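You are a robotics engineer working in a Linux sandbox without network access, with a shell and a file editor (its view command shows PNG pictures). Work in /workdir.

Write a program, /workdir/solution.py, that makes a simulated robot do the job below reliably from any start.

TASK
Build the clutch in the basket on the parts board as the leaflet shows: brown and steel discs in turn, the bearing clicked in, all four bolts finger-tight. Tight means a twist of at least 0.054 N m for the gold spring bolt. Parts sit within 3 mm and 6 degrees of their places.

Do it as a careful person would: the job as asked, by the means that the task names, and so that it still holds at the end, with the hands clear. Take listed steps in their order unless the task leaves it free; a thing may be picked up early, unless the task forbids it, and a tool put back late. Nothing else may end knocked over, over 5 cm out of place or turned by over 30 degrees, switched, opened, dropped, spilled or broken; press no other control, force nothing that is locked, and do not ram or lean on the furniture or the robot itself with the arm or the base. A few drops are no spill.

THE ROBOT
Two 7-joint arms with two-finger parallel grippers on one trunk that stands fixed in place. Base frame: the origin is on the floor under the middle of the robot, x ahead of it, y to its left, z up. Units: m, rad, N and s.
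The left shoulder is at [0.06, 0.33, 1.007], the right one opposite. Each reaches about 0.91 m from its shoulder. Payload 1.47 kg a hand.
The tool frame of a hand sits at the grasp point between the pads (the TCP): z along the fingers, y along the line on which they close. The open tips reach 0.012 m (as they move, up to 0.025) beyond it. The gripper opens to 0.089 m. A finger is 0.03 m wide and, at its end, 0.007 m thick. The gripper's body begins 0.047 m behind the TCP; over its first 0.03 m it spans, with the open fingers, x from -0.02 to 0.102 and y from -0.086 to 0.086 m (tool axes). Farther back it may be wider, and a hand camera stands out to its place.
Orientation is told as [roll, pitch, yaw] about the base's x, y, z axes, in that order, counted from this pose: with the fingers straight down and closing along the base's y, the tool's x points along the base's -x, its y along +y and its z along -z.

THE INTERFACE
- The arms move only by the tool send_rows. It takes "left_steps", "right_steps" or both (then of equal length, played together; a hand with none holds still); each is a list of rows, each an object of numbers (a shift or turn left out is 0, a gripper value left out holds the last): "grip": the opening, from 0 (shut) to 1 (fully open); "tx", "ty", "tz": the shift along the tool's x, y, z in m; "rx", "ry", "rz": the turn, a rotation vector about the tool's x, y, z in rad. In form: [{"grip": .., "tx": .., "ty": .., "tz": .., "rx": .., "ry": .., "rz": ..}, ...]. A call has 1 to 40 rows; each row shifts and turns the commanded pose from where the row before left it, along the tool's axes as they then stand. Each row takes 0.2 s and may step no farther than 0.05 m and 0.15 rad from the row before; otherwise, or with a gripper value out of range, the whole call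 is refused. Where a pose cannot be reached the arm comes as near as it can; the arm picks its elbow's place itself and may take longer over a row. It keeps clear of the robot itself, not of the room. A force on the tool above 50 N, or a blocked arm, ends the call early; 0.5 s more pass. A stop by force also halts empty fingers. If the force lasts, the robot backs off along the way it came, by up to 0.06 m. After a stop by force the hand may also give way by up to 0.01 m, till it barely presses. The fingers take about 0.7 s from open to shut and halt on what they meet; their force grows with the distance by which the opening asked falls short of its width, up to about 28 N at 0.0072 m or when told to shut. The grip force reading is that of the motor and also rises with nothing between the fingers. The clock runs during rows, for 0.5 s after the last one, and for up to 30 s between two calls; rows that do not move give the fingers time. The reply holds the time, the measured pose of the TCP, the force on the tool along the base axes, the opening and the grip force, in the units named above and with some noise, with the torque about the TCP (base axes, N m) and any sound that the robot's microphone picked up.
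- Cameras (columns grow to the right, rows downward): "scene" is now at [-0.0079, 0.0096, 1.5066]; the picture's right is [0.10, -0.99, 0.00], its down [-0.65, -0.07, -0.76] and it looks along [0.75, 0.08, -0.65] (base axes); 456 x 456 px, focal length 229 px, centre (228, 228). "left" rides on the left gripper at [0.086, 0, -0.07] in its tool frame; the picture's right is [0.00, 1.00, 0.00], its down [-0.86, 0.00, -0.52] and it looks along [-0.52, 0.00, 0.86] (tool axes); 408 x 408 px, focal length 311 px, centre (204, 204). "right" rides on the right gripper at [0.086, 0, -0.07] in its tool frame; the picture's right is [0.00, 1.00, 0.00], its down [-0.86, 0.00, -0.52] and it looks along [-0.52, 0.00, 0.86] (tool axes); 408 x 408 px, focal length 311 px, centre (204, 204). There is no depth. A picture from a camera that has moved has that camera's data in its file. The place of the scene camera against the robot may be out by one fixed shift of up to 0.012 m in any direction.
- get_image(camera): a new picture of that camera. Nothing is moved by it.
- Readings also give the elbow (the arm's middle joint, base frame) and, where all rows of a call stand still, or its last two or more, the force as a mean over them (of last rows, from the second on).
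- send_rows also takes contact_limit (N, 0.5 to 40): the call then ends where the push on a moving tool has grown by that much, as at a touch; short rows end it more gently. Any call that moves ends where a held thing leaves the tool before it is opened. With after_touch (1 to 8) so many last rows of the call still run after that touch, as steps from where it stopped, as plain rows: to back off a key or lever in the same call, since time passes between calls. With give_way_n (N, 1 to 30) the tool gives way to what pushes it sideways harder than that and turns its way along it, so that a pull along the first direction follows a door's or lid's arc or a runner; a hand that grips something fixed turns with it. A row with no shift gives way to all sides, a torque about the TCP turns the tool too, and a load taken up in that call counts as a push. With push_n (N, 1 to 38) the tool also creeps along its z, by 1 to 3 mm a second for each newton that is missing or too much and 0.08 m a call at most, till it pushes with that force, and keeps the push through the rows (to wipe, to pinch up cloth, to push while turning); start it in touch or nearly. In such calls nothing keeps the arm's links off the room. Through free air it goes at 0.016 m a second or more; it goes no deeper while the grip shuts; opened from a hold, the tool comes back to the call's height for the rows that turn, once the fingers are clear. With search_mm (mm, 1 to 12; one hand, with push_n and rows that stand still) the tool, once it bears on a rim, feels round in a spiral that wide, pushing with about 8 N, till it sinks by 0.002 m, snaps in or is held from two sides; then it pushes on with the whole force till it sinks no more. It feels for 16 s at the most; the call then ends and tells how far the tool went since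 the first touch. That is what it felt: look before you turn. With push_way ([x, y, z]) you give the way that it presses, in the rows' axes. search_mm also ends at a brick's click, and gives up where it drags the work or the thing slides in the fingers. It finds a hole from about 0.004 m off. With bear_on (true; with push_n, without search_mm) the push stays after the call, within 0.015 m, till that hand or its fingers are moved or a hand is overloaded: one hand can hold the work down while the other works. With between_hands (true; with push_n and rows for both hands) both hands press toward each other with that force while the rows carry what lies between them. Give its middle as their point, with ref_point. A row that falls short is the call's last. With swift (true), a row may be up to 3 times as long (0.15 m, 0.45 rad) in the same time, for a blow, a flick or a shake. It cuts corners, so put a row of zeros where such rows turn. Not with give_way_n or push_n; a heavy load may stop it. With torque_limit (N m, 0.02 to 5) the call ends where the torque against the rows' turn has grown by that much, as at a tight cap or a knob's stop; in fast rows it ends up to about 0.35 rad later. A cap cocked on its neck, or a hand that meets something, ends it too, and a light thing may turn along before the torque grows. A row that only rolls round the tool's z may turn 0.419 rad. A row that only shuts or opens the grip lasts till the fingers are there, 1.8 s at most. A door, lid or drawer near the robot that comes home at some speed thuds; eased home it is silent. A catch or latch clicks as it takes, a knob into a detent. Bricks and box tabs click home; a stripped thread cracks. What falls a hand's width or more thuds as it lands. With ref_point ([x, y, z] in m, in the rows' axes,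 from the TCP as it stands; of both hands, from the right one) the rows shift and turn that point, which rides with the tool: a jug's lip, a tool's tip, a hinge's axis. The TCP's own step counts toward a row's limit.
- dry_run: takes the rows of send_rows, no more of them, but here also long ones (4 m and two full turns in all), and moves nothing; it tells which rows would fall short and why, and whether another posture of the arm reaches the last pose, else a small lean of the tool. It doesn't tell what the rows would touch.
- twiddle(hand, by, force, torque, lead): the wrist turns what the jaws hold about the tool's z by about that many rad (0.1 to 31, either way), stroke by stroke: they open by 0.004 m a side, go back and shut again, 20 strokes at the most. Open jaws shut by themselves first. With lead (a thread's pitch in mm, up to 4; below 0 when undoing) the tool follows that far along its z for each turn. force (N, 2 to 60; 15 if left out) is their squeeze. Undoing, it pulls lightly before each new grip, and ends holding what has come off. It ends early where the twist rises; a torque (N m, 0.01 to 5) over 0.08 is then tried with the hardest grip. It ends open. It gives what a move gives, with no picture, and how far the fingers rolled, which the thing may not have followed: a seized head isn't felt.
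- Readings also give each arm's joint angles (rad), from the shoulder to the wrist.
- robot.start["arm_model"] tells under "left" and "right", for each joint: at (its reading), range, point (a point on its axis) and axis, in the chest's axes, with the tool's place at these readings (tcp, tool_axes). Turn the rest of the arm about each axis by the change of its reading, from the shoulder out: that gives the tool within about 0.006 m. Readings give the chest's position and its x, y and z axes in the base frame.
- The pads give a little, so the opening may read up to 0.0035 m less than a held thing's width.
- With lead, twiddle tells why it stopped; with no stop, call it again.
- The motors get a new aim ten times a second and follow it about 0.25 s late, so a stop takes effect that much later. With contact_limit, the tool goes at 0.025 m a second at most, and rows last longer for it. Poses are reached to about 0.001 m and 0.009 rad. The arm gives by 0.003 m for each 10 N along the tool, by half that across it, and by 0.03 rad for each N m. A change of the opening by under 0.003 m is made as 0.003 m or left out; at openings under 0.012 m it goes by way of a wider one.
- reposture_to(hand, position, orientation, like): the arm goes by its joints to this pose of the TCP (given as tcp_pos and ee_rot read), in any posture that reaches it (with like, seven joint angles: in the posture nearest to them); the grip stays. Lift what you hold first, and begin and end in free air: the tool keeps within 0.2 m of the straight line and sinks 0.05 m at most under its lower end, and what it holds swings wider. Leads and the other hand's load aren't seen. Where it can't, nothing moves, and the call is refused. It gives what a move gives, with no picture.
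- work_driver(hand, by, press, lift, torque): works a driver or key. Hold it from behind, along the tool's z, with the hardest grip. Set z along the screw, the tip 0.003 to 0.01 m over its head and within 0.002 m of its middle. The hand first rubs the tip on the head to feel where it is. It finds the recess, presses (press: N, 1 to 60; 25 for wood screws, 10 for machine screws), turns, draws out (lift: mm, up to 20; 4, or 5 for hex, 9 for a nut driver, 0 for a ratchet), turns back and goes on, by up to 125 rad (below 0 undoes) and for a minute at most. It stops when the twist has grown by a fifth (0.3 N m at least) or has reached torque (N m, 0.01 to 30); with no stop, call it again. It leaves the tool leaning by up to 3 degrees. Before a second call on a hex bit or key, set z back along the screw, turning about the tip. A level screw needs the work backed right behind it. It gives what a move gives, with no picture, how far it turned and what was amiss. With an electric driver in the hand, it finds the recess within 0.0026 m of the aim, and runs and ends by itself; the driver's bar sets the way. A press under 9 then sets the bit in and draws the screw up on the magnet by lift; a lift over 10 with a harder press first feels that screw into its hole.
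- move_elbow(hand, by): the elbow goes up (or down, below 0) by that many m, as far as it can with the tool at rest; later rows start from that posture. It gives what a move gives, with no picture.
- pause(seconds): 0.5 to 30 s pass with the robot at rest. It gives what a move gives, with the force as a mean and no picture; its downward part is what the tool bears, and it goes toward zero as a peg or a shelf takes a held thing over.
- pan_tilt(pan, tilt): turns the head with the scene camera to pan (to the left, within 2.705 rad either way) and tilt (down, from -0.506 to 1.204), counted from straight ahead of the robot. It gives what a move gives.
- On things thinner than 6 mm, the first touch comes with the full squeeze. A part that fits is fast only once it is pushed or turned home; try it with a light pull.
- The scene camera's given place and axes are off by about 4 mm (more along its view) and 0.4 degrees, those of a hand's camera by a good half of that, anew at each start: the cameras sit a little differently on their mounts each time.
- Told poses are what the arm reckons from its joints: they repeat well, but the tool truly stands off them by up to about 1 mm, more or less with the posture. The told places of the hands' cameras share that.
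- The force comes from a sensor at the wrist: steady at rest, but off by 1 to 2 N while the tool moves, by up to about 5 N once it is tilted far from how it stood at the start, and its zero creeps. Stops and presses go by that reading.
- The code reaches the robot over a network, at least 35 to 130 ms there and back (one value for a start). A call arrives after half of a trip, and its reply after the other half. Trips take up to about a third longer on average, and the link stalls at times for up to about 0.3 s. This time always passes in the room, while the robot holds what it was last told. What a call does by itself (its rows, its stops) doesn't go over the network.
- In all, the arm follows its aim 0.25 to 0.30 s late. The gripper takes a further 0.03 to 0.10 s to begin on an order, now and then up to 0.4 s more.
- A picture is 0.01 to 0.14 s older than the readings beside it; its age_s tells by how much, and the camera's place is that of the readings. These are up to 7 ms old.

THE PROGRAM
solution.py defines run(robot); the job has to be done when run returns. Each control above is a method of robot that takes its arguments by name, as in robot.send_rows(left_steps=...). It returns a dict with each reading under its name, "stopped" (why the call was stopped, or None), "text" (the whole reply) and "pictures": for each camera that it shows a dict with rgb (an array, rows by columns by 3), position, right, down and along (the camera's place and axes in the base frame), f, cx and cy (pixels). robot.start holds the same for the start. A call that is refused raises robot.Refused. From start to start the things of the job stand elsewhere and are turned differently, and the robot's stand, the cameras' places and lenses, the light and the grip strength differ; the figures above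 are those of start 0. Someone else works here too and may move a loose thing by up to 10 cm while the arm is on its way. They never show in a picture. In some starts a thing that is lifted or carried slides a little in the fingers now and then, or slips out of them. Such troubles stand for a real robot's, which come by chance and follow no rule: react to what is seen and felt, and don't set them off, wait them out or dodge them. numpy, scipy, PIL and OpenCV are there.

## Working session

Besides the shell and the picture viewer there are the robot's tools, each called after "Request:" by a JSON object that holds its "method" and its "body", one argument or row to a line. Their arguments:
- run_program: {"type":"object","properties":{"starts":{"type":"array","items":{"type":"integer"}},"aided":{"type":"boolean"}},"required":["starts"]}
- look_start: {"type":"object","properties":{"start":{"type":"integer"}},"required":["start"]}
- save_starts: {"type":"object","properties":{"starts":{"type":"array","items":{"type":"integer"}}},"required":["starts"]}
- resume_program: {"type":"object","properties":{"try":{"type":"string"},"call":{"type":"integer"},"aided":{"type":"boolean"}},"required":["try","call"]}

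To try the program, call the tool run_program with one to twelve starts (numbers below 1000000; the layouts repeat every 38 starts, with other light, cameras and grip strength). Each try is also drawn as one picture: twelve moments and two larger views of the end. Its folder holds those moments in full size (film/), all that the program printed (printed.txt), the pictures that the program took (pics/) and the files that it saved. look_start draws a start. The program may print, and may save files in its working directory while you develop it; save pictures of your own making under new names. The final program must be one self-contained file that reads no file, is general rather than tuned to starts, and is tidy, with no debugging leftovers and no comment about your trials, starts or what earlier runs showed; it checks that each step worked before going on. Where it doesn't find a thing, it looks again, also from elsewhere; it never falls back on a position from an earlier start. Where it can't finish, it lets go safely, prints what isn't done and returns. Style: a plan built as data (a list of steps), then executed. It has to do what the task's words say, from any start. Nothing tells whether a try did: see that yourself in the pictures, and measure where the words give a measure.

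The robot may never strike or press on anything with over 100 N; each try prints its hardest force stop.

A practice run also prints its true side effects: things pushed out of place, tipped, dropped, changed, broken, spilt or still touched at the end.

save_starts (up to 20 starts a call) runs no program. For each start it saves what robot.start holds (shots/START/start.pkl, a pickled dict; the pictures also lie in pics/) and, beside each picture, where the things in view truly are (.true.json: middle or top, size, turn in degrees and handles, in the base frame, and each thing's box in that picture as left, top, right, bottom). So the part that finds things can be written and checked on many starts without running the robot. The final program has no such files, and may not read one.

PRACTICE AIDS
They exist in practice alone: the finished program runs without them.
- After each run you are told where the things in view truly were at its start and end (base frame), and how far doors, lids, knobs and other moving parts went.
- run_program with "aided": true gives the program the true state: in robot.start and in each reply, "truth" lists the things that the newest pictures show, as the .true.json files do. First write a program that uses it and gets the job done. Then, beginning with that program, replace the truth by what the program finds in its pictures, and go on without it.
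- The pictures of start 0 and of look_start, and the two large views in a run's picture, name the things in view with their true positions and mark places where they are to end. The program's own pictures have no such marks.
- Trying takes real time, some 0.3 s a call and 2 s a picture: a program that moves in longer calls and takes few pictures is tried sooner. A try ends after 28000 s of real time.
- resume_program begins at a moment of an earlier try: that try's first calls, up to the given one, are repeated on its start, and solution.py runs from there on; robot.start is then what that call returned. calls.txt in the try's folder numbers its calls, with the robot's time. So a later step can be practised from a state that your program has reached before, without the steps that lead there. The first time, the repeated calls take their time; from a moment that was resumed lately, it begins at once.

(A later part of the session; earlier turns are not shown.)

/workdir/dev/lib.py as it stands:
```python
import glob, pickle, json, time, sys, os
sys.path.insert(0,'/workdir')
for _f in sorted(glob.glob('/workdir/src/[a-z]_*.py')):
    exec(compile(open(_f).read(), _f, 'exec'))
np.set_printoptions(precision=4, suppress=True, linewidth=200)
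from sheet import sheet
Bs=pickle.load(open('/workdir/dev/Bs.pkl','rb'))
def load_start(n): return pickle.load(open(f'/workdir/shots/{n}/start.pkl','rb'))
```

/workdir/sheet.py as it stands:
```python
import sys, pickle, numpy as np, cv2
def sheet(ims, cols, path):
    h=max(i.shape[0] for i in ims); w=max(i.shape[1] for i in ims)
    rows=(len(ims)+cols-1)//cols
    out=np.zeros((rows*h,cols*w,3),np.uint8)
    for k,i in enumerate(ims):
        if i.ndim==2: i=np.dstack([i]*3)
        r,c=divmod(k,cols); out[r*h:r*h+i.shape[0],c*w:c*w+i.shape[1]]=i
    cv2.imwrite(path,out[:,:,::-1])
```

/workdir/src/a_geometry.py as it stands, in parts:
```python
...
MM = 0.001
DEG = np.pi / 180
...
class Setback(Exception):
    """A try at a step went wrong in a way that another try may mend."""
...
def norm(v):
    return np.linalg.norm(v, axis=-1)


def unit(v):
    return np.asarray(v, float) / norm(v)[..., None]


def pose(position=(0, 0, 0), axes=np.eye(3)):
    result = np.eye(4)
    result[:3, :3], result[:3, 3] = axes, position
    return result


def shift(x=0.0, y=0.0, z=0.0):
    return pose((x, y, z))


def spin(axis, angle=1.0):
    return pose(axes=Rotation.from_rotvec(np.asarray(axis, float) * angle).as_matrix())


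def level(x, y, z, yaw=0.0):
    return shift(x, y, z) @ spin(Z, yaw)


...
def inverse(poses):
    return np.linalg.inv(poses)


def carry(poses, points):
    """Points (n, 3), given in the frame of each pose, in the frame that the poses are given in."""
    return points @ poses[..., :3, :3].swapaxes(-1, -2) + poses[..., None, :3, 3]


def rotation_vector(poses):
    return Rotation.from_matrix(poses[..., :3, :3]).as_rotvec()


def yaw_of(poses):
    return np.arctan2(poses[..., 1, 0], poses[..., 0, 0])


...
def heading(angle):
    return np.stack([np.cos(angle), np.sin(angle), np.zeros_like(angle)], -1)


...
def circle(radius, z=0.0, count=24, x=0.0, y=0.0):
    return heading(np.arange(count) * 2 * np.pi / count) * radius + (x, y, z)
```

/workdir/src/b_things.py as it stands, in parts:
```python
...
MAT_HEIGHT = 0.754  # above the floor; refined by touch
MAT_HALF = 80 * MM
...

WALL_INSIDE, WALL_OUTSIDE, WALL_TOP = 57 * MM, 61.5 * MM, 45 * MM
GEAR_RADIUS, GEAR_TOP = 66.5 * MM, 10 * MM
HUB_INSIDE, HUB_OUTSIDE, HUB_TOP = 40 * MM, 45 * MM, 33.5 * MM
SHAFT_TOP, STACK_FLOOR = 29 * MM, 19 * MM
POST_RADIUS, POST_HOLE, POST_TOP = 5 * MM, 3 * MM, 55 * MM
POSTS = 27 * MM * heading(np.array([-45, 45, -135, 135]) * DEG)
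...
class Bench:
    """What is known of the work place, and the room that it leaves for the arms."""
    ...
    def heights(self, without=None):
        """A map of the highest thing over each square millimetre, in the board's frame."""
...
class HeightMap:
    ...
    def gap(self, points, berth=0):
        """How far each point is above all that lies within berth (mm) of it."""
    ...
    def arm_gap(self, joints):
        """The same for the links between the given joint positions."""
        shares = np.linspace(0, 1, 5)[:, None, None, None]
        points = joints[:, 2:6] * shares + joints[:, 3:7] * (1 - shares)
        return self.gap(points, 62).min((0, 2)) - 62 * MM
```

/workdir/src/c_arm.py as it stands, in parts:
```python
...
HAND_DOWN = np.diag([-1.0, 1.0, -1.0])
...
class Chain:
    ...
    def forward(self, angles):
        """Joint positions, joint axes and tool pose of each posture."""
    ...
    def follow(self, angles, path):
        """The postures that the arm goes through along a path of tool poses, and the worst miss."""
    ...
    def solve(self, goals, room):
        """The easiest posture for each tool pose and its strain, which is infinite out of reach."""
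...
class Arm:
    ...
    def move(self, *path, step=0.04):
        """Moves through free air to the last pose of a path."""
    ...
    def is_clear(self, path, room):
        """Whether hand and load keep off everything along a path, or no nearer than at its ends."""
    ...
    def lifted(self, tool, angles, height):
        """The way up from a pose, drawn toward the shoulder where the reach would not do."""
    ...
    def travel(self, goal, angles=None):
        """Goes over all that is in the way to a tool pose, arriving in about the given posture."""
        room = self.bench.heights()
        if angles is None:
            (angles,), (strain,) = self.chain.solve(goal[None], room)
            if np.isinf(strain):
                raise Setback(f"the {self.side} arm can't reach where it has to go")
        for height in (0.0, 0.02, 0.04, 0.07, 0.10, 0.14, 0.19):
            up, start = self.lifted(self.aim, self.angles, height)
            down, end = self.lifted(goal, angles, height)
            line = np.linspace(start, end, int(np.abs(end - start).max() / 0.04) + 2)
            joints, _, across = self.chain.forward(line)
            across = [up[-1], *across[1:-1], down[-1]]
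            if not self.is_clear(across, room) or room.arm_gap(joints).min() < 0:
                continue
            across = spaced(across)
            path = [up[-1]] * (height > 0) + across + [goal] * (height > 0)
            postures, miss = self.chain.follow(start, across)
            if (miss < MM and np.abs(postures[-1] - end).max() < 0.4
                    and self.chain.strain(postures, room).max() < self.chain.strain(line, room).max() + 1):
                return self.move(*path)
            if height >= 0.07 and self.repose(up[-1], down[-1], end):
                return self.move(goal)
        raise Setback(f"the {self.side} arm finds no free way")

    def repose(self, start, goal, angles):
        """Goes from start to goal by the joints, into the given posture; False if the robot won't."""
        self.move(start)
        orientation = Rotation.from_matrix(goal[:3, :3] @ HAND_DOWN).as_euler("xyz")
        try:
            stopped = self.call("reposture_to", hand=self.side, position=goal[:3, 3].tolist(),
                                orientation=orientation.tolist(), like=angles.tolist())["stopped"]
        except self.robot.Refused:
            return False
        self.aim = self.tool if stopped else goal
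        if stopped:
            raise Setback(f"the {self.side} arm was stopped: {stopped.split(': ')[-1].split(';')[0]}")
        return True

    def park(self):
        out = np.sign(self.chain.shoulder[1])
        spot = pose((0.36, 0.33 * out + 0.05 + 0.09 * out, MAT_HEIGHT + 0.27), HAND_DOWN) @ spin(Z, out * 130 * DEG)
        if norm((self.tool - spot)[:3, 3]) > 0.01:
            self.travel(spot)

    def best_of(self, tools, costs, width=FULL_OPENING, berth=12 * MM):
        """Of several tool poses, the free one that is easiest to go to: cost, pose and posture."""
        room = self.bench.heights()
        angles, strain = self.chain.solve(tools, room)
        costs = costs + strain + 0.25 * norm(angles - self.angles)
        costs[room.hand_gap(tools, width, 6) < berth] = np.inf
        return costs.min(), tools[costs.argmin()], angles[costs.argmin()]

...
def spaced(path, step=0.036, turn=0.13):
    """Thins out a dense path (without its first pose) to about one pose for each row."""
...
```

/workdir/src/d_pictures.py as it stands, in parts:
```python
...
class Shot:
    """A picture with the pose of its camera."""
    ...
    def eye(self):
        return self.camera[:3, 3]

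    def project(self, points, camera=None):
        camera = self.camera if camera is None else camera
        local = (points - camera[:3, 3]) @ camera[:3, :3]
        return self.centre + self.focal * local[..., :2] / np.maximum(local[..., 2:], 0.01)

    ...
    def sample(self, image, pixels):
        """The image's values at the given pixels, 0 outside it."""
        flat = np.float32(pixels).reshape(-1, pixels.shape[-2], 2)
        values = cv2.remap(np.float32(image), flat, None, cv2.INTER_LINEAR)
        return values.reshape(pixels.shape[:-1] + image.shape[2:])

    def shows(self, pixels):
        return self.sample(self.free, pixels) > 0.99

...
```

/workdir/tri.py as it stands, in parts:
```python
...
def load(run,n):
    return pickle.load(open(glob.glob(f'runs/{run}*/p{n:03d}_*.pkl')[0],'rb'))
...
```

View /workdir/runs/023_start10/film.png

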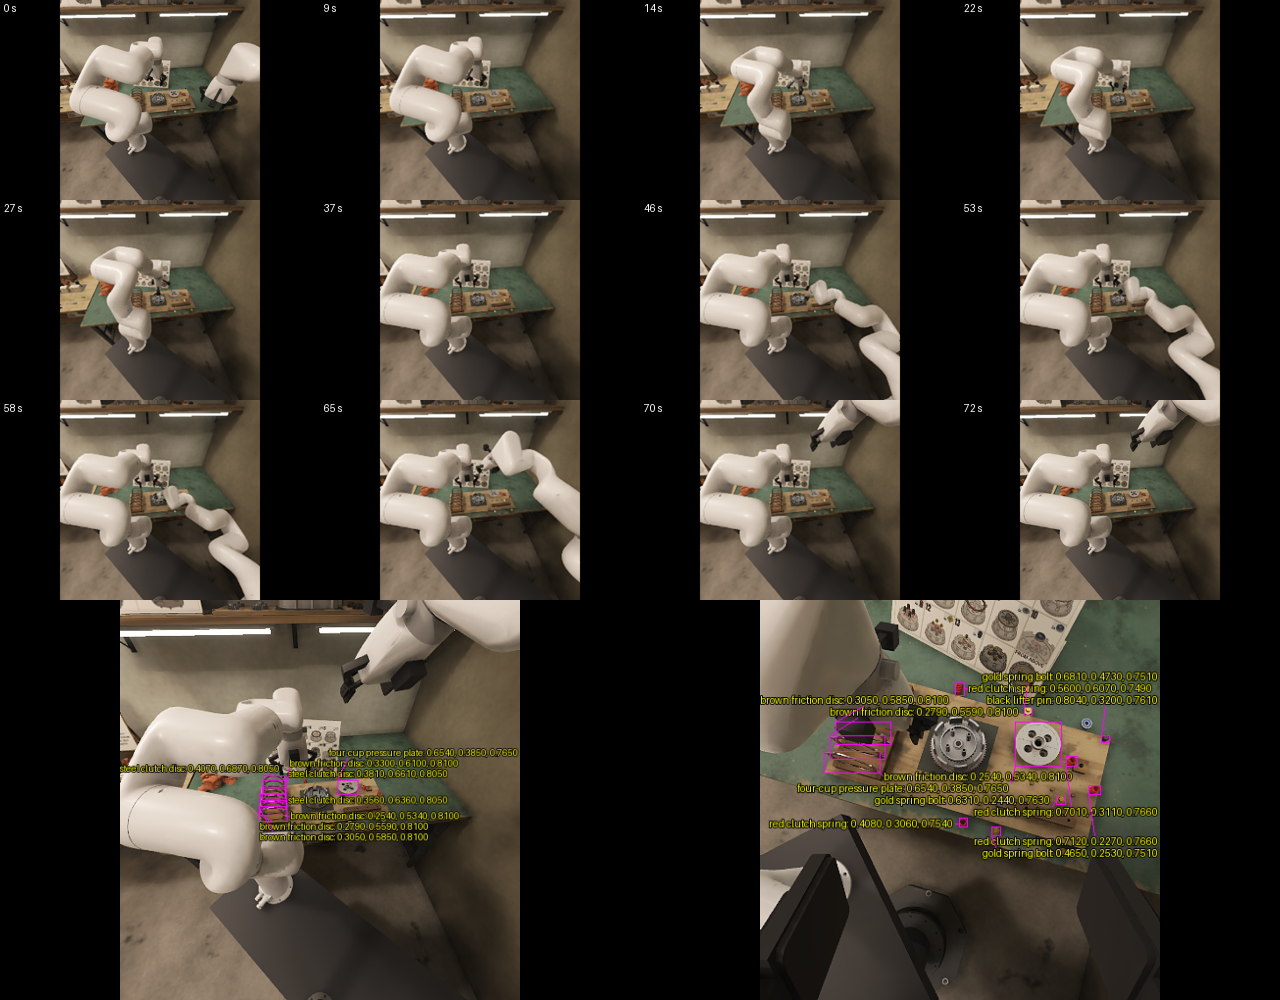

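```bash
cd /workdir; python - <<'EOF'
s=open('src/c_arm.py').read()
a=s.index('        for height in (0.0, 0.02, 0.04'); b=s.index('    def repose(')
s=s[:a]+'''        origin = self.aim, self.angles
        for height in (0.0, 0.02, 0.04, 0.07, 0.10, 0.14, 0.19):
            up, start = self.lifted(*origin, height)
            down, end = self.lifted(goal, angles, height)
            line = np.linspace(start, end, int(np.abs(end - start).max() / 0.04) + 2)
            joints, _, across = self.chain.forward(line)
            across = [up[-1], *across[1:-1], down[-1]]
            if not self.is_clear(across, room) or room.arm_gap(joints).min() < 0:
                continue
            across = spaced(across)
            postures, miss = self.chain.follow(start, across)
            strain, planned = self.chain.strain(postures, room), self.chain.strain(line, room)
            if miss < MM and strain.max() < planned.max() + 1.5 and strain[-1] < planned[-1] + 0.5:
                return self.move(*[up[-1]] * (height > 0), *across, *[goal] * (height > 0))
            if height >= 0.07 and self.repose(up[-1], down[-1], end):
                return self.move(goal)
        raise Setback(f"the {self.side} arm finds no free way")

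'''+s[b:]
a=s.index('    def park(self):'); b=s.index('    def best_of(')
s=s[:a]+'''    def park(self):
        outward = yaw_of(self.bench.board) + np.sign(self.chain.shoulder[1]) * 40 * DEG
        spot = pose(self.chain.shoulder + 0.32 * heading(outward), HAND_DOWN) @ spin(Z, np.pi - outward)
        if norm((self.tool - spot)[:3, 3]) > 0.01:
            self.travel(spot)

'''+s[b:]
open('src/c_arm.py','w').write(s)
EOF
cat > src/e_edges.py <<'EOF'


# --------------------------------------------------------------------------- fitting edges
# An outline is an array of short strokes: a point, the direction of the edge through it, and
# whether the left side, seen from above, is the brighter (1), the darker (-1) or either (0).

def arc(radius, z, polarity, centre=(0, 0, 0), start=0.0, sweep=2 * np.pi, spacing=2.5 * MM):
    count = max(int(radius * sweep / spacing), 12 if sweep > 6 else 2)
    angles = start + sweep * (np.arange(count) + 0.5) / count
    return np.column_stack([heading(angles) * radius + centre + z * Z, heading(angles + np.pi / 2), [polarity] * count])


def polygon(corners, polarity, spacing=5 * MM):
    strokes = []
    for a, b in zip(np.array(corners), np.roll(corners, -1, 0)):
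        count = max(int(norm(b - a) / spacing), 2)
        strokes += [[*(a + (b - a) * (k + 0.5) / count), *unit(b - a), polarity] for k in range(count)]
    return np.array(strokes)


def rectangle(xs, ys, z, polarity, spacing=5 * MM):
    return polygon([(xs[i], ys[j], z) for i, j in ((0, 0), (1, 0), (1, 1), (0, 1))], polarity, spacing)


class Sighting:
    """The strokes of an outline that one picture can show."""

    def __init__(self, shot, outline, where, room):
        points = carry(where, outline[:, :3])
        sight = points[:, None] + unit(shot.eye - points)[:, None] * np.arange(2, 90, 2)[:, None] * MM
        clear = room.gap(sight).min(1) > -0.5 * MM if room else True
        self.shot, self.outline = shot, outline[shot.shows(shot.project(points)) & clear]
        self.gray = np.log(cv2.GaussianBlur(shot.rgb.mean(2), None, 0.7) + 40)

    def strokes(self, where, camera=None):
        """The strokes' pixels, and the normals that point to their left sides."""
        points = carry(where, self.outline[:, :3])
        pixels = self.shot.project(points, camera)
        ahead = self.shot.project(points + MM * self.outline[:, 3:6] @ where[..., :3, :3].swapaxes(-1, -2), camera)
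        return pixels, unit(ahead - pixels + 1e-9)[..., ::-1] * (1, -1)

    def steps(self, pixels, normals):
        """How well the brightness steps up or down, as it should, at these pixels."""
        left, right = (self.shot.sample(self.gray, pixels + side * normals) for side in (0.8, -0.8))
        step = (left - right) * (left > 0) * (right > 0)
        return np.where(self.outline[:, 6], np.maximum(0, step * self.outline[:, 6]), np.abs(step))

    def match(self, where, camera, reach):
        """For each stroke the nearby edge: its pixel, its normal and a weight."""
        pixels, normals = self.strokes(where, camera)
        offsets = np.arange(-reach - 0.5, reach + 0.6, 0.5)[:, None]
        steps = self.steps(pixels + offsets[..., None] * normals, normals)
        peaks = (steps[1:-1] >= steps[:-2]) & (steps[1:-1] > steps[2:])
        merit = peaks * np.sqrt(steps[1:-1]) * np.exp(-0.7 * (offsets[1:-1] / reach) ** 2)
        before, peak, after = np.take_along_axis(steps, merit.argmax(0) + np.arange(3)[:, None], 0)
        offset = offsets[1 + merit.argmax(0), 0] + 0.25 * (before - after) / np.minimum(before + after - 2 * peak, -1e-6)
        weight = peaks.any(0) * np.clip(peak / 0.1 - 0.2, 0, 1)
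        return pixels + np.clip(offset, -reach, reach)[:, None] * normals, normals, weight


def nudge(change):
    """A small change of pose: shifts in mm, then turns in degrees."""
    return pose(change[:3] * MM) @ spin(change[3:] * DEG)


def sightings_of(shots, outline, where, room):
    sightings = [Sighting(shot, outline, where, room) for shot in shots]
    return [sighting for sighting in sightings if len(sighting.outline) > 5]


def scan(shots, outline, where, room, span, swing=0.0, cell=1.0 * MM):
    """The pose, within a shift of span and a turn of swing, whose outline lies on the most edges."""
    ticks = np.arange(-round(span / cell), round(span / cell) + 1) * cell
    shifts = np.array([shift(x, y) for x in ticks for y in ticks])
    sightings, best = sightings_of(shots, outline, where, room), (0.0, where)
    turn = 1.2 * cell / norm(outline[:, :2]).mean()
    for angle in np.arange(-round(swing / turn), round(swing / turn) + 1) * turn:
        poses = where @ shifts @ spin(Z, angle)
        score = sum((np.sqrt(sighting.steps(*sighting.strokes(poses))).sum(1) for sighting in sightings), np.zeros(1))
        if score.max() > best[0]:
            best = score.max(), poses[score.argmax()]
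    return best[1]


def fit_outlines(shots, models, room, reaches=(3, 2, 1.5), mount_play=None):
    """Moves things till their outlines lie on the pictures' edges.

    models: for each thing its outline, its pose and how far each of its six freedoms may be off.
    With mount_play, the camera's place on its mount is adjusted as well.
    Returns the poses, the change of the mount and the share of strokes that lie on an edge.
    """
    plays = np.ravel([play for _, _, play in models] + [mount_play or [0] * 6]).astype(float)
    free = np.flatnonzero(plays)
    seen = [(k, sighting) for k, (outline, where, _) in enumerate(models)
            for sighting in sightings_of(shots, outline, where, room)]

    def unpack(values):
        changes = np.zeros(len(plays))
        changes[free] = values
        *changes, mount = map(nudge, changes.reshape(-1, 6))
        return [where @ change for (_, where, _), change in zip(models, changes)], mount

    def misses(values):
        poses, mount = unpack(values)
        return np.concatenate([((sighting.shot.project(carry(poses[k], sighting.outline[:, :3]),
                                                       sighting.shot.camera @ mount) - pixels) * normals).sum(1)
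                               for (k, sighting), (pixels, normals, _) in zip(seen, matches)])

    values = np.zeros(len(free))
    if not seen:
        return *unpack(values), 0.0
    for reach in reaches:
        poses, mount = unpack(values)
        matches = [sighting.match(poses[k], sighting.shot.camera @ mount, reach) for k, sighting in seen]
        weights = np.concatenate([weight for _, _, weight in matches])
        miss = misses(values)
        slopes = np.array([(misses(values + step) - miss) / 0.01 for step in 0.01 * np.eye(len(free))]).T
        change = np.zeros(len(free))
        for tolerance in np.geomspace(0.7, 0.25, 5) * reach:
            weighted = slopes.T * weights / (1 + ((miss + slopes @ change) / tolerance) ** 2) ** 2
            change = -np.linalg.solve(weighted @ slopes + np.diag(4 / plays[free] ** 2),
                                      weighted @ miss + 4 * values / plays[free] ** 2)
        values = values + change
    return *unpack(values), float(np.mean((np.abs(misses(values)) < 0.8) & (weights > 0.2)))
EOF
cat >> dev/lib.py <<'EOF'
def datasets(pat='runs/02[23]_start*/data.pkl'):
    for f in sorted(glob.glob('/workdir/'+pat)):
        n=int(f.split('start')[1].split('/')[0]); d=pickle.load(open(f,'rb')); B=Bs[n%38]
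        d['true']=level(B[0],B[1],MAT_HEIGHT,B[2]); d['n']=n
        yield d
def draw(shot,pts_list,sc=3,crop=None):
    im=cv2.resize(np.uint8(shot.rgb),None,fx=sc,fy=sc,interpolation=cv2.INTER_CUBIC)
    for pts,col in pts_list:
        for u,v in (shot.project(pts)+0.5)*sc-0.5:
            cv2.circle(im,(int(u*16),int(v*16)),12,col,-1,cv2.LINE_AA,4)
    return im
EOF
cat > t3.py <<'EOF'
exec(open('dev/lib.py').read())
MAT=rectangle((-MAT_HALF,MAT_HALF),(-MAT_HALF,MAT_HALF),0,-1)
HOLES=np.vstack([arc(POST_HOLE,POST_TOP,-1,p) for p in POSTS])
out={}
for d in datasets():
    bench=Bench(d['true']); room=bench.heights()
    for side in ('left','right'):
        es=[e for e in d['log'] if e['side']==side and e['tag']=='calib']
        shots=[Shot(e['pic'],width=e['width']) for e in es]
        t=time.process_time()
        (b,),m,q=fit_outlines(shots,[(MAT,d['true'],(10,10,1,0,0,2))],room,(10,5,3,2),(3,3,3,.4,.4,.4))
        shots=[Shot(e['pic'],m,width=e['width']) for e in es]
        (b,),m2,q2=fit_outlines(shots,[(np.vstack([MAT,HOLES]),b,(10,10,1,0,0,2))],room,(3,2,1.5),(3,3,3,.4,.4,.4))
        m=m@m2; e=inverse(d['true'])@b
        print(d['n'],side,'q %.2f %.2f'%(q,q2),'err',np.round(e[:3,3]*1e3,2),round(yaw_of(e)/DEG,2),'mount',np.round(m[:3,3]*1e3,2),np.round(rotation_vector(m)/DEG,2),'%.1fs'%(time.process_time()-t))
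        out[d['n'],side]=(b,m)
pickle.dump(out,open('dev/cal.pkl','wb'))
EOF
python t3.py
```

```text
2 left q 0.97 0.71 err [-1.06 -0.77 -0.4 ] 0.13 mount [-2.18  2.14 -2.12] [ 0.04  0.12 -0.21] 0.1s
2 right q 0.96 0.70 err [ 0.03 -2.08  0.19] -0.1 mount [ 1.04 -0.96  1.2 ] [ 0.13 -0.23 -0.11] 0.1s
10 left q 0.96 0.77 err [-0.96 -2.36  0.16] -0.04 mount [-2.66  1.32  2.44] [ 0.01 -0.27 -0.07] 0.1s
10 right q 0.94 0.72 err [-0.18 -0.82  0.04] 0.22 mount [-0.99  0.18  0.49] [-0.06 -0.   -0.11] 0.1s
12 left q 1.00 0.85 err [ 0.04 -0.56 -0.26] 0.08 mount [-1.91 -0.23 -2.75] [-0.16  0.04  0.08] 0.1s
12 right q 0.98 0.78 err [ 0.12 -0.47 -0.38] -0.26 mount [-0.45  0.15 -3.77] [-0.16  0.01  0.03] 0.1s
13 left q 0.96 0.79 err [-1.14  0.61  0.18] -0.27 mount [1.03 0.06 1.95] [ 0.    0.02 -0.04] 0.1s
13 right q 0.97 0.77 err [-1.27 -0.49 -0.12] -0.21 mount [ 1.54  0.53 -0.99] [ 0.01 -0.   -0.05] 0.1s
16 left q 0.98 0.81 err [-1.3   0.66  0.33] -0.2 mount [-1.9   0.06  3.7 ] [ 0.25 -0.02  0.02] 0.1s
16 right q 0.98 0.77 err [-0.64 -0.8  -0.22] -0.17 mount [-0.32  1.73 -1.34] [-0.14 -0.   -0.01] 0.1s
17 left q 0.93 0.73 err [ 0.2  -0.03 -0.22] 0.05 mount [ 0.61  0.24 -2.19] [0.11 0.06 0.  ] 0.1s
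17 right q 0.91 0.77 err [0.43 0.43 0.05] -0.3 mount [-1.01 -2.38 -0.9 ] [ 0.01 -0.21 -0.11] 0.1s
24 left q 0.93 0.74 err [ 0.23  1.15 -0.5 ] 0.26 mount [ 1.68  1.17 -4.39] [ 0.1  -0.03 -0.06] 0.1s
24 right q 0.75 0.74 err [-0.27  0.73  0.46] 0.1 mount [-0.4  -0.21  4.55] [-0.31 -0.06  0.01] 0.1s
27 left q 0.86 0.77 err [-0.53 -0.51  0.08] -0.28 mount [2.42 0.57 1.16] [-0.09  0.05 -0.06] 0.1s
27 right q 0.91 0.79 err [-0.16  0.06 -0.19] -0.02 mount [ 1.27 -2.45 -3.37] [0.12 0.08 0.  ] 0.1s
32 left q 0.83 0.68 err [ 0.41  1.91 -0.51] -0.06 mount [-0.42 -0.26 -5.5 ] [-0.21 -0.15 -0.08] 0.1s
32 right q 0.91 0.76 err [ 0.4  -0.42  0.14] -0.3 mount [ 1.07 -1.54  0.63] [-0.05 -0.1  -0.11] 0.1s
34 left q 0.96 0.77 err [-0.52  0.78 -0.22] -0.18 mount [-2.41  3.52 -0.02] [-0.11 -0.05  0.03] 0.1s
34 right q 0.99 0.81 err [-1.06 -0.09 -0.23] 0.22 mount [ 0.41  0.79 -2.17] [-0.05  0.17  0.08] 0.1s
7 left q 0.99 0.87 err [ 0.85 -0.08  0.19] 0.21 mount [ 0.71 -1.69  0.89] [-0.07  0.01 -0.06] 0.1s
7 right q 0.90 0.77 err [ 0.77  0.6  -0.25] 0.25 mount [ 0.68  1.11 -1.69] [-0.2  -0.1  -0.11] 0.1s
```

```bash
cd /workdir; cat > t4.py <<'EOF'
exec(open('dev/lib.py').read())
cal=pickle.load(open('dev/cal.pkl','rb'))
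S=[]
for d in datasets():
    for e in d['log']:
        if e['tag']=='calib':
            b,m=cal[d['n'],e['side']]; S.append((Shot(e['pic'],m,e['width']),b))
ims=[]
t=np.arange(-85,85,0.25)*MM
for z in (0,8,33.5,45,55,29):
    P=np.stack(np.meshgrid(t,t,[z*MM],indexing='ij'),-1)[:,:,0]
    acc=0;cnt=0
    for sh,b in S:
        px=sh.project(carry(b,P.reshape(-1,3)).reshape(P.shape)); w=sh.shows(px)[...,None]
        acc=acc+w*sh.sample(sh.rgb,px); cnt=cnt+w
    im=np.uint8(acc/np.maximum(cnt,1)); cv2.putText(im,str(z),(5,20),0,0.7,(255,255,0),2); ims.append(im)
sheet(ims,3,'v/a.png')
EOF
python t4.py
```

```text
(no output)
```

View /workdir/v/a.png

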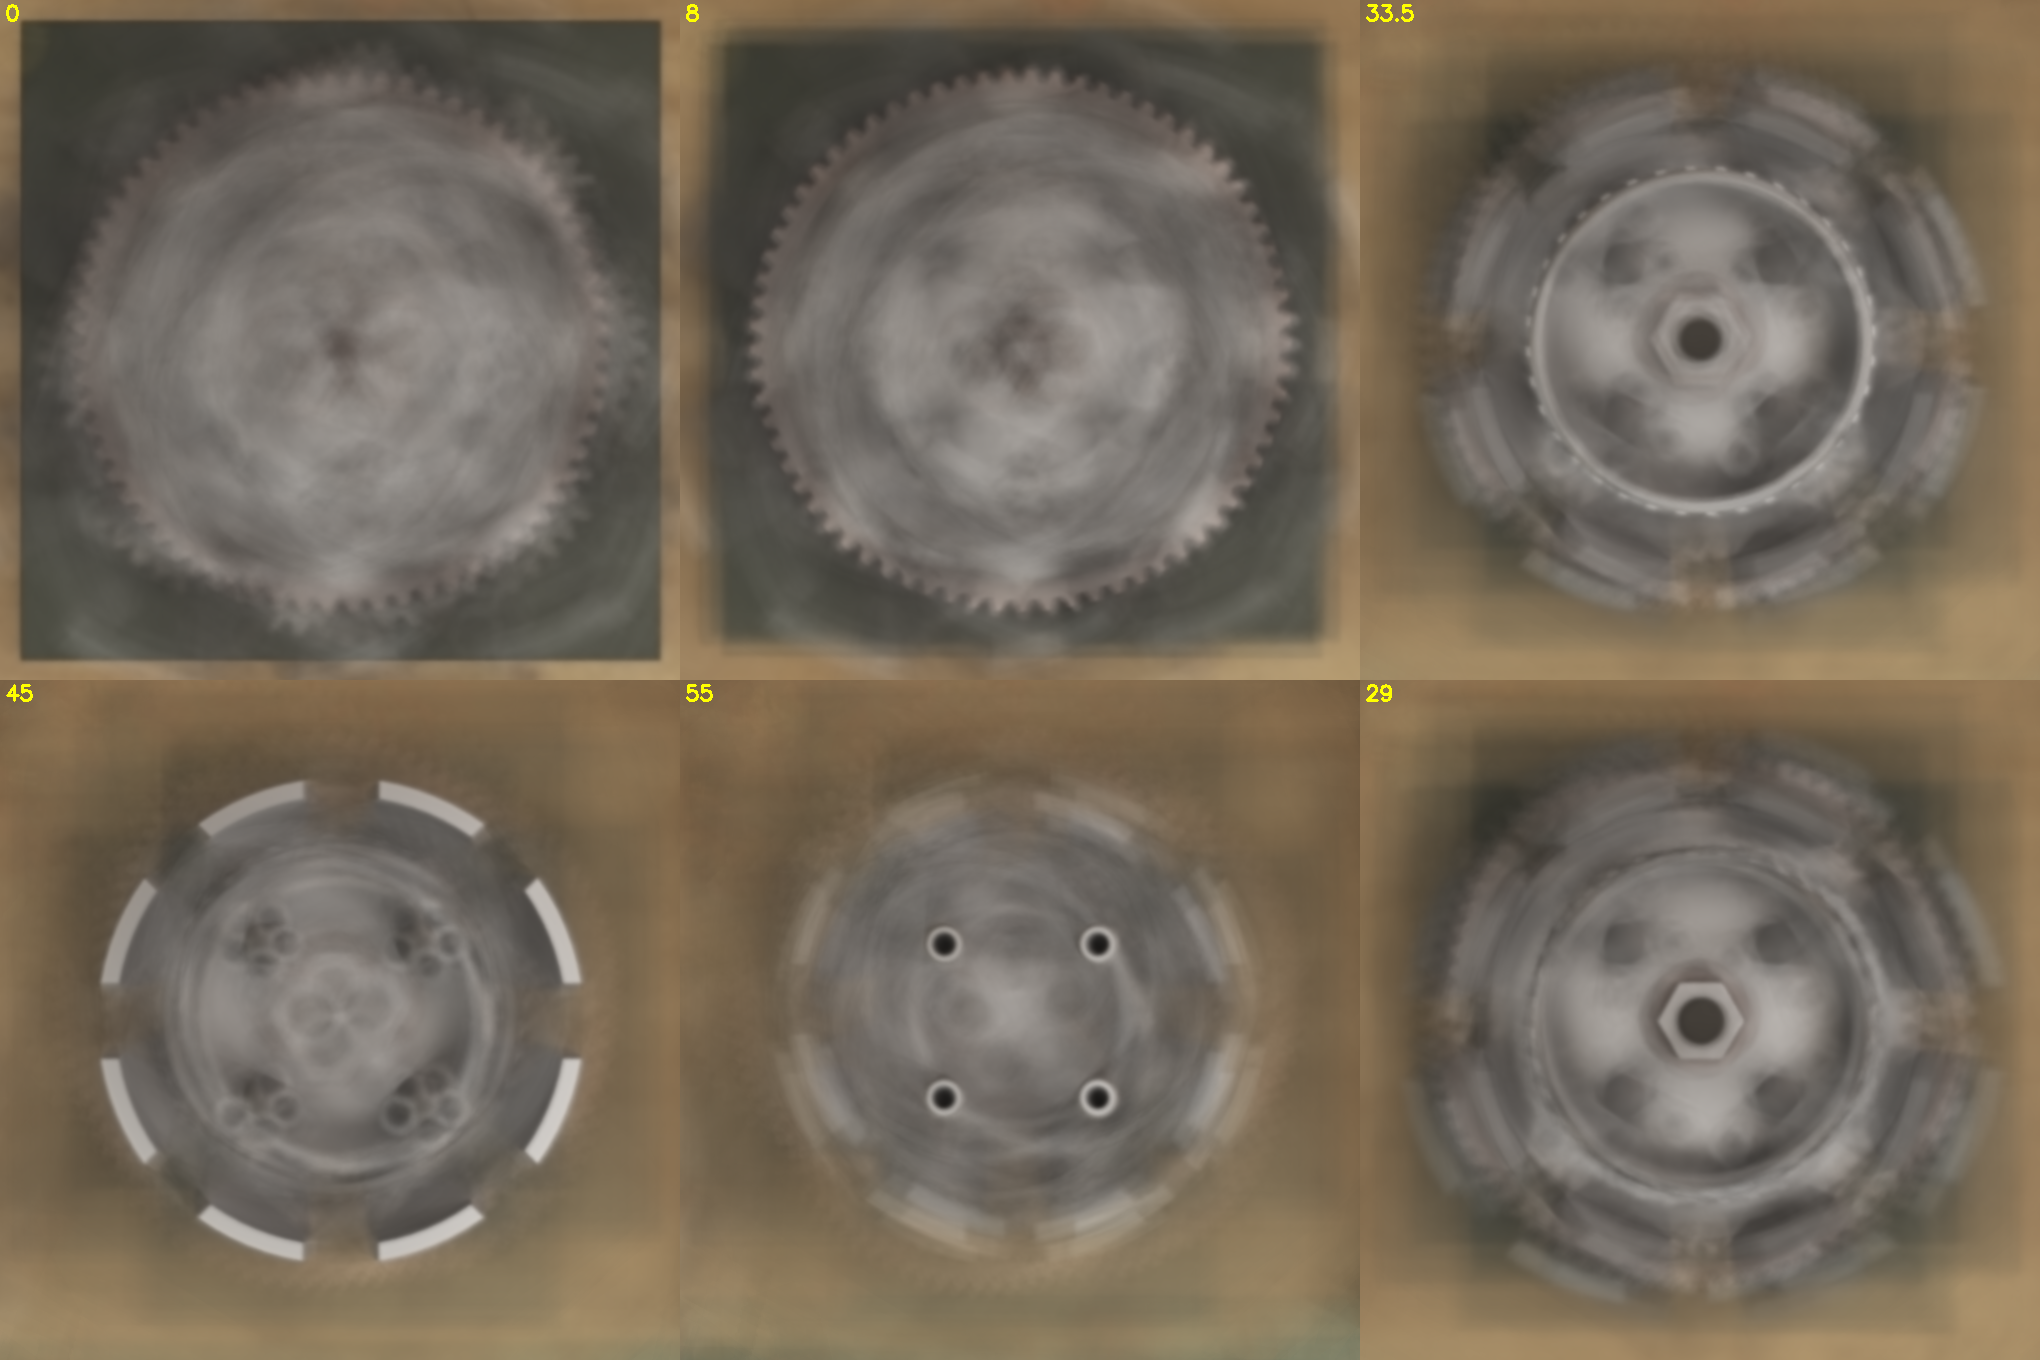

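```bash
cd /workdir; cat > t4.py <<'EOF'
exec(open('dev/lib.py').read())
cal=pickle.load(open('dev/cal.pkl','rb'))
S=[]
for d in datasets():
    for e in d['log']:
        if e['tag']=='calib':
            b,m=cal[d['n'],e['side']]; S.append((Shot(e['pic'],m,e['width']),b))
def probe(name,make,p0,z0):
    # fit (param, z) by linear LSQ on matches
    p=np.array([p0,z0],float)
    for it in range(4):
        A=[];r=[];W=[]
        for sh,b in S:
            o=make(*p*MM); s=Sighting(sh,o,b,None); keep=sh.shows(sh.project(carry(b,o[:,:3])))
            if keep.sum()<3: continue
            px,nm,w=s.match(b,None,1.5)
            f=lambda q:((sh.project(carry(b,make(*q*MM)[keep,:3]))-px)*nm).sum(1)
            m=f(p); A.append(np.c_[(f(p+(.01,0))-m)/.01,(f(p+(0,.01))-m)/.01]); r.append(m); W.append(w)
        A=np.vstack(A);r=np.concatenate(r);W=np.concatenate(W); w=W/(1+(r/0.5)**2)**2
        p=p-np.linalg.solve((A.T*w)@A+1e-3*np.eye(2),(A.T*w)@r)
    print(name,p,'inl %.2f'%np.mean((abs(r)<0.8)&(W>0.2)),'mad %.2f'%np.median(abs(r[W>0.2])))
def arcn(r,z,pol,c=(0,0,0),start=0,sweep=2*np.pi,n=12): 
    a=start+sweep*(np.arange(n)+.5)/n
    return np.column_stack([heading(a)*r+c+z*Z,heading(a+np.pi/2),[pol]*n])
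walls=lambda r,z,pol:np.vstack([arcn(r,z,pol,start=(k*45+10.5)*DEG,sweep=24*DEG,n=8) for k in range(8)])
for pol in (1,0):
    probe('hole',lambda r,z:np.vstack([arcn(r,z,-pol,p) for p in POSTS]),3,55)
    probe('post',lambda r,z:np.vstack([arcn(r,z,pol,p) for p in POSTS]),4.5,55)
    probe('wall out',lambda r,z:walls(r,z,pol),60.5,45)
    probe('wall in',lambda r,z:walls(r,z,-pol),56,45)
    probe('shaft',lambda r,z:arcn(r,z,-pol,n=20),6,29)
    probe('hub in',lambda r,z:arcn(r,z,-pol,n=60),39.5,33.5)
    def ends(h,z):
        return np.vstack([[[*(heading(np.array(k*45*DEG))*r+s*h*heading(np.array(k*45*DEG+np.pi/2))+z*Z),*(heading(np.array(k*45*DEG))*s),pol] for r in (56.7*MM,58.3*MM) for s in (1,-1)] for k in range(8)])
    probe('ends',ends,9.3,45)
probe('postR',lambda r,z:np.vstack([arcn(2.9*MM,z,-1,unit(p)*r) for p in POSTS]),27,55)
probe('mat',lambda r,z:rectangle((-r,r),(-r,r),z,-1,r/10.5),80,0)
EOF
python t4.py
```

```text
hole [ 2.6528 55.7566] inl 0.75 mad 0.41
post [ 4.4649 55.7093] inl 0.70 mad 0.42
wall out [60.6837 45.6809] inl 0.78 mad 0.35
wall in [56.0654 45.443 ] inl 0.87 mad 0.25
shaft [ 5.9483 30.3427] inl 0.86 mad 0.36
hub in [39.3928 35.4515] inl 0.62 mad 0.53
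ends [ 9.3916 45.549 ] inl 0.81 mad 0.34
hole [ 2.6995 55.6296] inl 0.69 mad 0.46
post [ 4.4507 55.6521] inl 0.70 mad 0.43
wall out [60.683  45.6726] inl 0.78 mad 0.35
wall in [56.065  45.4436] inl 0.87 mad 0.25
shaft [ 5.9473 30.3387] inl 0.87 mad 0.36
hub in [39.4084 34.7839] inl 0.47 mad 0.75
ends [ 9.391  45.5509] inl 0.81 mad 0.34
postR [27.0151 55.3543] inl 0.56 mad 0.55
mat [80.0061 -0.036 ] inl 0.76 mad 0.18
```

```bash
cd /workdir; python - <<'EOF'
s=open('src/b_things.py').read()
s=s.replace("WALL_INSIDE, WALL_OUTSIDE, WALL_TOP = 57 * MM, 61.5 * MM, 45 * MM","WALL_INSIDE, WALL_OUTSIDE, WALL_TOP, SLOT_HALF = 56 * MM, 60.6 * MM, 46 * MM, 9.4 * MM")
s=s.replace("GEAR_RADIUS, GEAR_TOP = 66.5 * MM, 10 * MM","GEAR_RADIUS, GEAR_TOP = 69 * MM, 9 * MM")
s=s.replace("HUB_INSIDE, HUB_OUTSIDE, HUB_TOP = 40 * MM, 45 * MM, 33.5 * MM","HUB_INSIDE, HUB_OUTSIDE, HUB_TOP = 39.5 * MM, 44.5 * MM, 34.5 * MM")
s=s.replace("SHAFT_TOP, STACK_FLOOR = 29 * MM, 19 * MM","SHAFT_TOP, STACK_FLOOR = 30 * MM, 19 * MM")
s=s.replace("POST_RADIUS, POST_HOLE, POST_TOP = 5 * MM, 3 * MM, 55 * MM","POST_RADIUS, POST_HOLE, POST_TOP = 4.5 * MM, 2.65 * MM, 56 * MM")
open('src/b_things.py','w').write(s)
s=open('src/e_edges.py').read()
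s=s.replace('''class Sighting:''','''def wall_top(angle):
    """The top face of the piece of the basket's wall that follows the slot at this angle."""
    edge = np.arcsin(SLOT_HALF / WALL_INSIDE) + DEG
    sides = [arc(radius, WALL_TOP, polarity, start=angle + edge, sweep=45 * DEG - 2 * edge)
             for radius, polarity in ((WALL_OUTSIDE, 1), (WALL_INSIDE, -1))]
    ends = [[*(radius * heading(slot) + side * SLOT_HALF * heading(slot + np.pi / 2) + WALL_TOP * Z), *heading(slot), side]
            for slot, side in ((angle, 1), (angle + 45 * DEG, -1)) for radius in (56.7 * MM, 58.3 * MM)]
    return np.vstack(sides + ends)


MAT_OUTLINE = rectangle((-MAT_HALF, MAT_HALF), (-MAT_HALF, MAT_HALF), 0, -1)
BASKET_OUTLINE = np.vstack([wall_top(angle) for angle in np.arange(8) * 45 * DEG]
                           + [arc(radius, POST_TOP, polarity, post) for post in POSTS
                              for radius, polarity in ((POST_HOLE, -1), (POST_RADIUS, 1))])


class Sighting:''')
open('src/e_edges.py','w').write(s)
s=open('t3.py').read()
s=s.replace("np.vstack([MAT,HOLES])","np.vstack([MAT,BASKET_OUTLINE])").replace("(3,2,1.5)","(4,3,2,1.5)")
open('t3.py','w').write(s)
EOF
python t3.py; python t4.py | head -7;  python t4.py | tail -2
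```

```text
2 left q 0.97 0.86 err [-1.09 -0.67 -0.4 ] 0.02 mount [-2.03  2.03 -2.26] [-0.    0.07 -0.13] 0.2s
2 right q 0.95 0.88 err [-0.05 -2.08  0.17] -0.1 mount [ 1.08 -0.83  1.07] [ 0.14 -0.25 -0.1 ] 0.1s
10 left q 0.95 0.84 err [-0.98 -2.29  0.15] -0.07 mount [-2.95  1.58  2.51] [ 0.07 -0.21 -0.02] 0.1s
10 right q 0.95 0.90 err [-0.19 -0.77  0.  ] 0.18 mount [-1.08  0.49  0.37] [ 0.02  0.01 -0.06] 0.1s
12 left q 0.99 0.94 err [ 0.04 -0.52 -0.29] 0.07 mount [-1.99  0.11 -2.91] [-0.12  0.06  0.1 ] 0.1s
12 right q 0.98 0.91 err [ 0.14 -0.4  -0.39] -0.26 mount [-0.37  0.28 -3.72] [-0.16 -0.01  0.03] 0.1s
13 left q 0.96 0.89 err [-1.13  0.66  0.17] -0.26 mount [1.21 0.32 1.99] [ 0.06 -0.01 -0.06] 0.1s
13 right q 0.97 0.82 err [-1.28 -0.44 -0.12] -0.2 mount [ 1.77  0.67 -0.91] [ 0.05 -0.05 -0.09] 0.1s
16 left q 0.97 0.89 err [-1.27  0.72  0.3 ] -0.16 mount [-1.7   0.36  3.7 ] [ 0.3  -0.06 -0.02] 0.1s
16 right q 0.96 0.85 err [-0.67 -0.73 -0.22] -0.15 mount [-0.11  1.77 -1.33] [-0.14 -0.03 -0.04] 0.1s
17 left q 0.92 0.80 err [ 0.21 -0.01 -0.22] 0.05 mount [ 0.39  0.52 -1.96] [0.19 0.1  0.03] 0.1s
17 right q 0.91 0.87 err [0.44 0.5  0.05] -0.3 mount [-1.04 -2.29 -0.89] [ 0.02 -0.21 -0.1 ] 0.1s
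24 left q 0.92 0.83 err [ 0.11  1.17 -0.52] 0.23 mount [ 1.16  1.41 -4.2 ] [0.14 0.08 0.02] 0.1s
24 right q 0.75 0.77 err [-0.44  0.54  0.41] 0.14 mount [-0.65  0.67  4.52] [-0.17  0.01 -0.01] 0.1s
27 left q 0.85 0.75 err [-0.66 -0.57  0.  ] -0.31 mount [2.49 1.99 1.2 ] [ 0.21  0.02 -0.09] 0.1s
27 right q 0.89 0.88 err [-0.1   0.07 -0.22] 0.05 mount [ 1.51 -1.93 -3.33] [ 0.23  0.04 -0.09] 0.1s
32 left q 0.82 0.76 err [ 0.44  1.94 -0.52] -0.09 mount [-0.64 -0.3  -5.6 ] [-0.25 -0.11 -0.05] 0.1s
32 right q 0.91 0.83 err [ 0.41 -0.35  0.09] -0.29 mount [ 1.04 -1.01  0.62] [ 0.04 -0.11 -0.11] 0.1s
34 left q 0.95 0.85 err [-0.55  0.87 -0.23] -0.19 mount [-2.55  3.61 -0.02] [-0.1  -0.02  0.06] 0.1s
34 right q 0.98 0.92 err [-1.04 -0.06 -0.24] 0.25 mount [ 0.52  1.13 -2.18] [0.02 0.14 0.05] 0.1s
7 left q 0.99 0.93 err [ 0.82 -0.04  0.14] 0.18 mount [ 1.11 -1.2   0.65] [ 0.   -0.07 -0.12] 0.1s
7 right q 0.89 0.90 err [ 0.72  0.57 -0.29] 0.22 mount [ 0.53  1.18 -1.74] [-0.2  -0.07 -0.09] 0.1s
hole [ 2.5851 56.1158] inl 0.85 mad 0.33
post [ 4.4653 55.992 ] inl 0.74 mad 0.36
wall out [60.6361 45.9404] inl 0.83 mad 0.29
wall in [56.0261 45.6416] inl 0.88 mad 0.24
shaft [ 5.9352 30.5848] inl 0.88 mad 0.32
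hub in [39.3245 35.7874] inl 0.66 mad 0.47
ends [ 9.3917 45.7965] inl 0.83 mad 0.28
postR [26.9711 55.5424] inl 0.52 mad 0.63
mat [79.9716  0.123 ] inl 0.76 mad 0.19
```

```bash
cd /workdir; cat > t3.py <<'EOF'
exec(open('dev/lib.py').read())
MAT=MAT_OUTLINE
out={}
for d in datasets():
    bench=Bench(d['true']); room=bench.heights()
    for side in ('left','right'):
        es=[e for e in d['log'] if e['side']==side and e['tag']=='calib']
        shots=[Shot(e['pic'],width=e['width']) for e in es]
        t=time.process_time()
        (b,),m,q=fit_outlines(shots,[(MAT,d['true'],(10,10,1,.3,.3,2))],room,(10,5,3,2),(3,3,3,.4,.4,.4))
        shots=[Shot(e['pic'],width=e['width']) for e in es]
        for s in shots: s.camera=s.told@m
        (b,),m2,q2=fit_outlines(shots,[(np.vstack([MAT,BASKET_OUTLINE]),b,(10,10,1,.3,.3,2))],room,(3,2,1.5,1.5),(3,3,3,.4,.4,.4))
        m=m@m2; e=inverse(d['true'])@b
        shots=[Shot(e['pic'],m,width=e['width']) for e in es]
        sc=[]
        for s in shots:
            (b1,),_,q1=fit_outlines([s],[(BASKET_OUTLINE,b,(3,3,3,0,0,2))],room)
            sc.append([*(inverse(b)@b1)[:3,3]*1e3,yaw_of(inverse(b)@b1)/DEG,q1])
        sc=np.array(sc)
        print(d['n'],side[0],'q %.2f %.2f'%(q,q2),'err',np.round(e[:3,3]*1e3,1),np.round(rotation_vector(e)/DEG,2),'mount',np.round(m[:3,3]*1e3,1),np.round(rotation_vector(m)/DEG,2),'max',np.round(abs(sc).max(0)[:4],2),sc[:,4].min().round(2))
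        out[d['n'],side]=(b,m)
pickle.dump(out,open('dev/cal.pkl','wb'))
EOF
python t3.py; python t4.py | head -7;  python t4.py | tail -2
```

```text
2 l q 0.97 0.86 err [-1.  -0.7 -0.4] [ 0.03 -0.09 -0.08] mount [-1.9  2.  -2.3] [ 0.    0.02 -0.02] max [0.13 0.16 0.41 0.1 ] 0.77
2 r q 0.95 0.88 err [-0.  -2.1  0.2] [-0.02 -0.01 -0.07] mount [ 1.  -0.8  1.1] [ 0.14 -0.23 -0.13] max [0.34 0.12 0.19 0.06] 0.76
10 l q 0.96 0.84 err [-0.9 -2.3  0.1] [-0.05 -0.1  -0.06] mount [-2.9  1.6  2.5] [ 0.08 -0.23 -0.04] max [0.12 0.18 0.53 0.15] 0.7
10 r q 0.94 0.90 err [-0.2 -0.7  0. ] [0.03 0.01 0.15] mount [-1.   0.5  0.4] [ 0.01 -0.02 -0.02] max [0.23 0.04 0.13 0.1 ] 0.86
12 l q 0.99 0.94 err [ 0.1 -0.5 -0.3] [-0.03 -0.08  0.07] mount [-2.   0.1 -2.9] [-0.13  0.07  0.11] max [0.18 0.17 0.65 0.07] 0.87
12 r q 0.98 0.91 err [ 0.1 -0.4 -0.4] [-0.06 -0.03 -0.25] mount [-0.4  0.3 -3.7] [-0.16 -0.    0.02] max [0.18 0.28 0.29 0.05] 0.9
13 l q 0.96 0.90 err [-1.1  0.6  0.2] [-0.06 -0.02 -0.26] mount [1.2 0.4 2. ] [ 0.08 -0.02 -0.07] max [0.11 0.14 0.32 0.08] 0.83
13 r q 0.97 0.83 err [-1.3 -0.5 -0.1] [-0.16 -0.06 -0.2 ] mount [ 1.7  0.6 -0.9] [ 0.02 -0.04 -0.08] max [0.13 0.29 0.5  0.14] 0.7
16 l q 0.97 0.89 err [-1.3  0.7  0.3] [-0.08 -0.02 -0.17] mount [-1.7  0.3  3.7] [ 0.3  -0.06 -0.01] max [0.1  0.22 0.04 0.09] 0.82
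16 r q 0.96 0.85 err [-0.6 -0.7 -0.2] [-0.03 -0.08 -0.15] mount [-0.1  1.8 -1.3] [-0.12 -0.05 -0.05] max [0.19 0.2  0.42 0.11] 0.78
17 l q 0.92 0.80 err [ 0.2 -0.  -0.2] [ 0.01 -0.03  0.04] mount [ 0.4  0.5 -2. ] [0.19 0.1  0.03] max [0.26 0.2  0.52 0.06] 0.72
17 r q 0.90 0.86 err [0.4 0.5 0. ] [-0.01 -0.03 -0.3 ] mount [-1.  -2.3 -0.9] [ 0.02 -0.2  -0.1 ] max [0.16 0.26 0.35 0.09] 0.87
24 l q 0.91 0.83 err [ 0.1  1.2 -0.5] [ 0.05 -0.    0.22] mount [ 1.2  1.4 -4.2] [0.12 0.07 0.01] max [0.13 0.71 0.54 0.09] 0.85
24 r q 0.75 0.78 err [-0.4  0.6  0.4] [ 0.11 -0.12  0.12] mount [-0.7  0.8  4.5] [-0.12  0.    0.02] max [0.98 0.33 1.09 0.05] 0.95
27 l q 0.88 0.74 err [-0.7 -0.5  0. ] [ 0.09  0.08 -0.31] mount [2.6 2.  1.2] [ 0.2  -0.02 -0.11] max [0.46 0.46 0.91 0.12] 0.86
27 r q 0.94 0.88 err [-0.1  0.1 -0.2] [ 0.04  0.02 -0.  ] mount [ 1.6 -1.9 -3.3] [ 0.23  0.01 -0.05] max [0.15 0.33 1.02 0.1 ] 0.92
32 l q 0.83 0.76 err [ 0.5  2.  -0.5] [ 0.04 -0.02 -0.09] mount [-0.6 -0.3 -5.6] [-0.25 -0.12 -0.06] max [0.43 0.51 1.66 0.07] 0.85
32 r q 0.91 0.83 err [ 0.4 -0.4  0.1] [-0.05 -0.06 -0.3 ] mount [ 1.1 -1.1  0.6] [ 0.02 -0.12 -0.12] max [0.18 0.5  0.76 0.04] 0.85
34 l q 0.95 0.86 err [-0.5  0.9 -0.2] [-0.05 -0.09 -0.19] mount [-2.5  3.7 -0. ] [-0.08 -0.02  0.05] max [0.15 0.17 0.28 0.08] 0.81
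34 r q 0.98 0.92 err [-1.  -0.1 -0.2] [-0.06 -0.02  0.25] mount [ 0.5  1.1 -2.2] [0.01 0.15 0.06] max [0.25 0.23 0.39 0.06] 0.9
7 l q 0.99 0.93 err [ 0.8 -0.   0.1] [ 0.02 -0.03  0.16] mount [ 1.1 -1.2  0.7] [ 0.01 -0.09 -0.1 ] max [0.17 0.15 0.57 0.04] 0.86
7 r q 0.89 0.90 err [ 0.7  0.6 -0.3] [ 0.04 -0.03  0.2 ] mount [ 0.5  1.3 -1.7] [-0.18 -0.08 -0.06] max [0.4  0.15 0.4  0.07] 0.89
hole [ 2.5869 56.1179] inl 0.85 mad 0.33
post [ 4.4639 55.9972] inl 0.74 mad 0.36
wall out [60.6326 45.9446] inl 0.83 mad 0.28
wall in [56.0261 45.6394] inl 0.89 mad 0.24
shaft [ 5.9351 30.5864] inl 0.88 mad 0.32
hub in [39.3243 35.7952] inl 0.66 mad 0.47
ends [ 9.3894 45.7981] inl 0.84 mad 0.28
postR [26.9676 55.5481] inl 0.53 mad 0.62
mat [79.9733  0.1212] inl 0.76 mad 0.18
```

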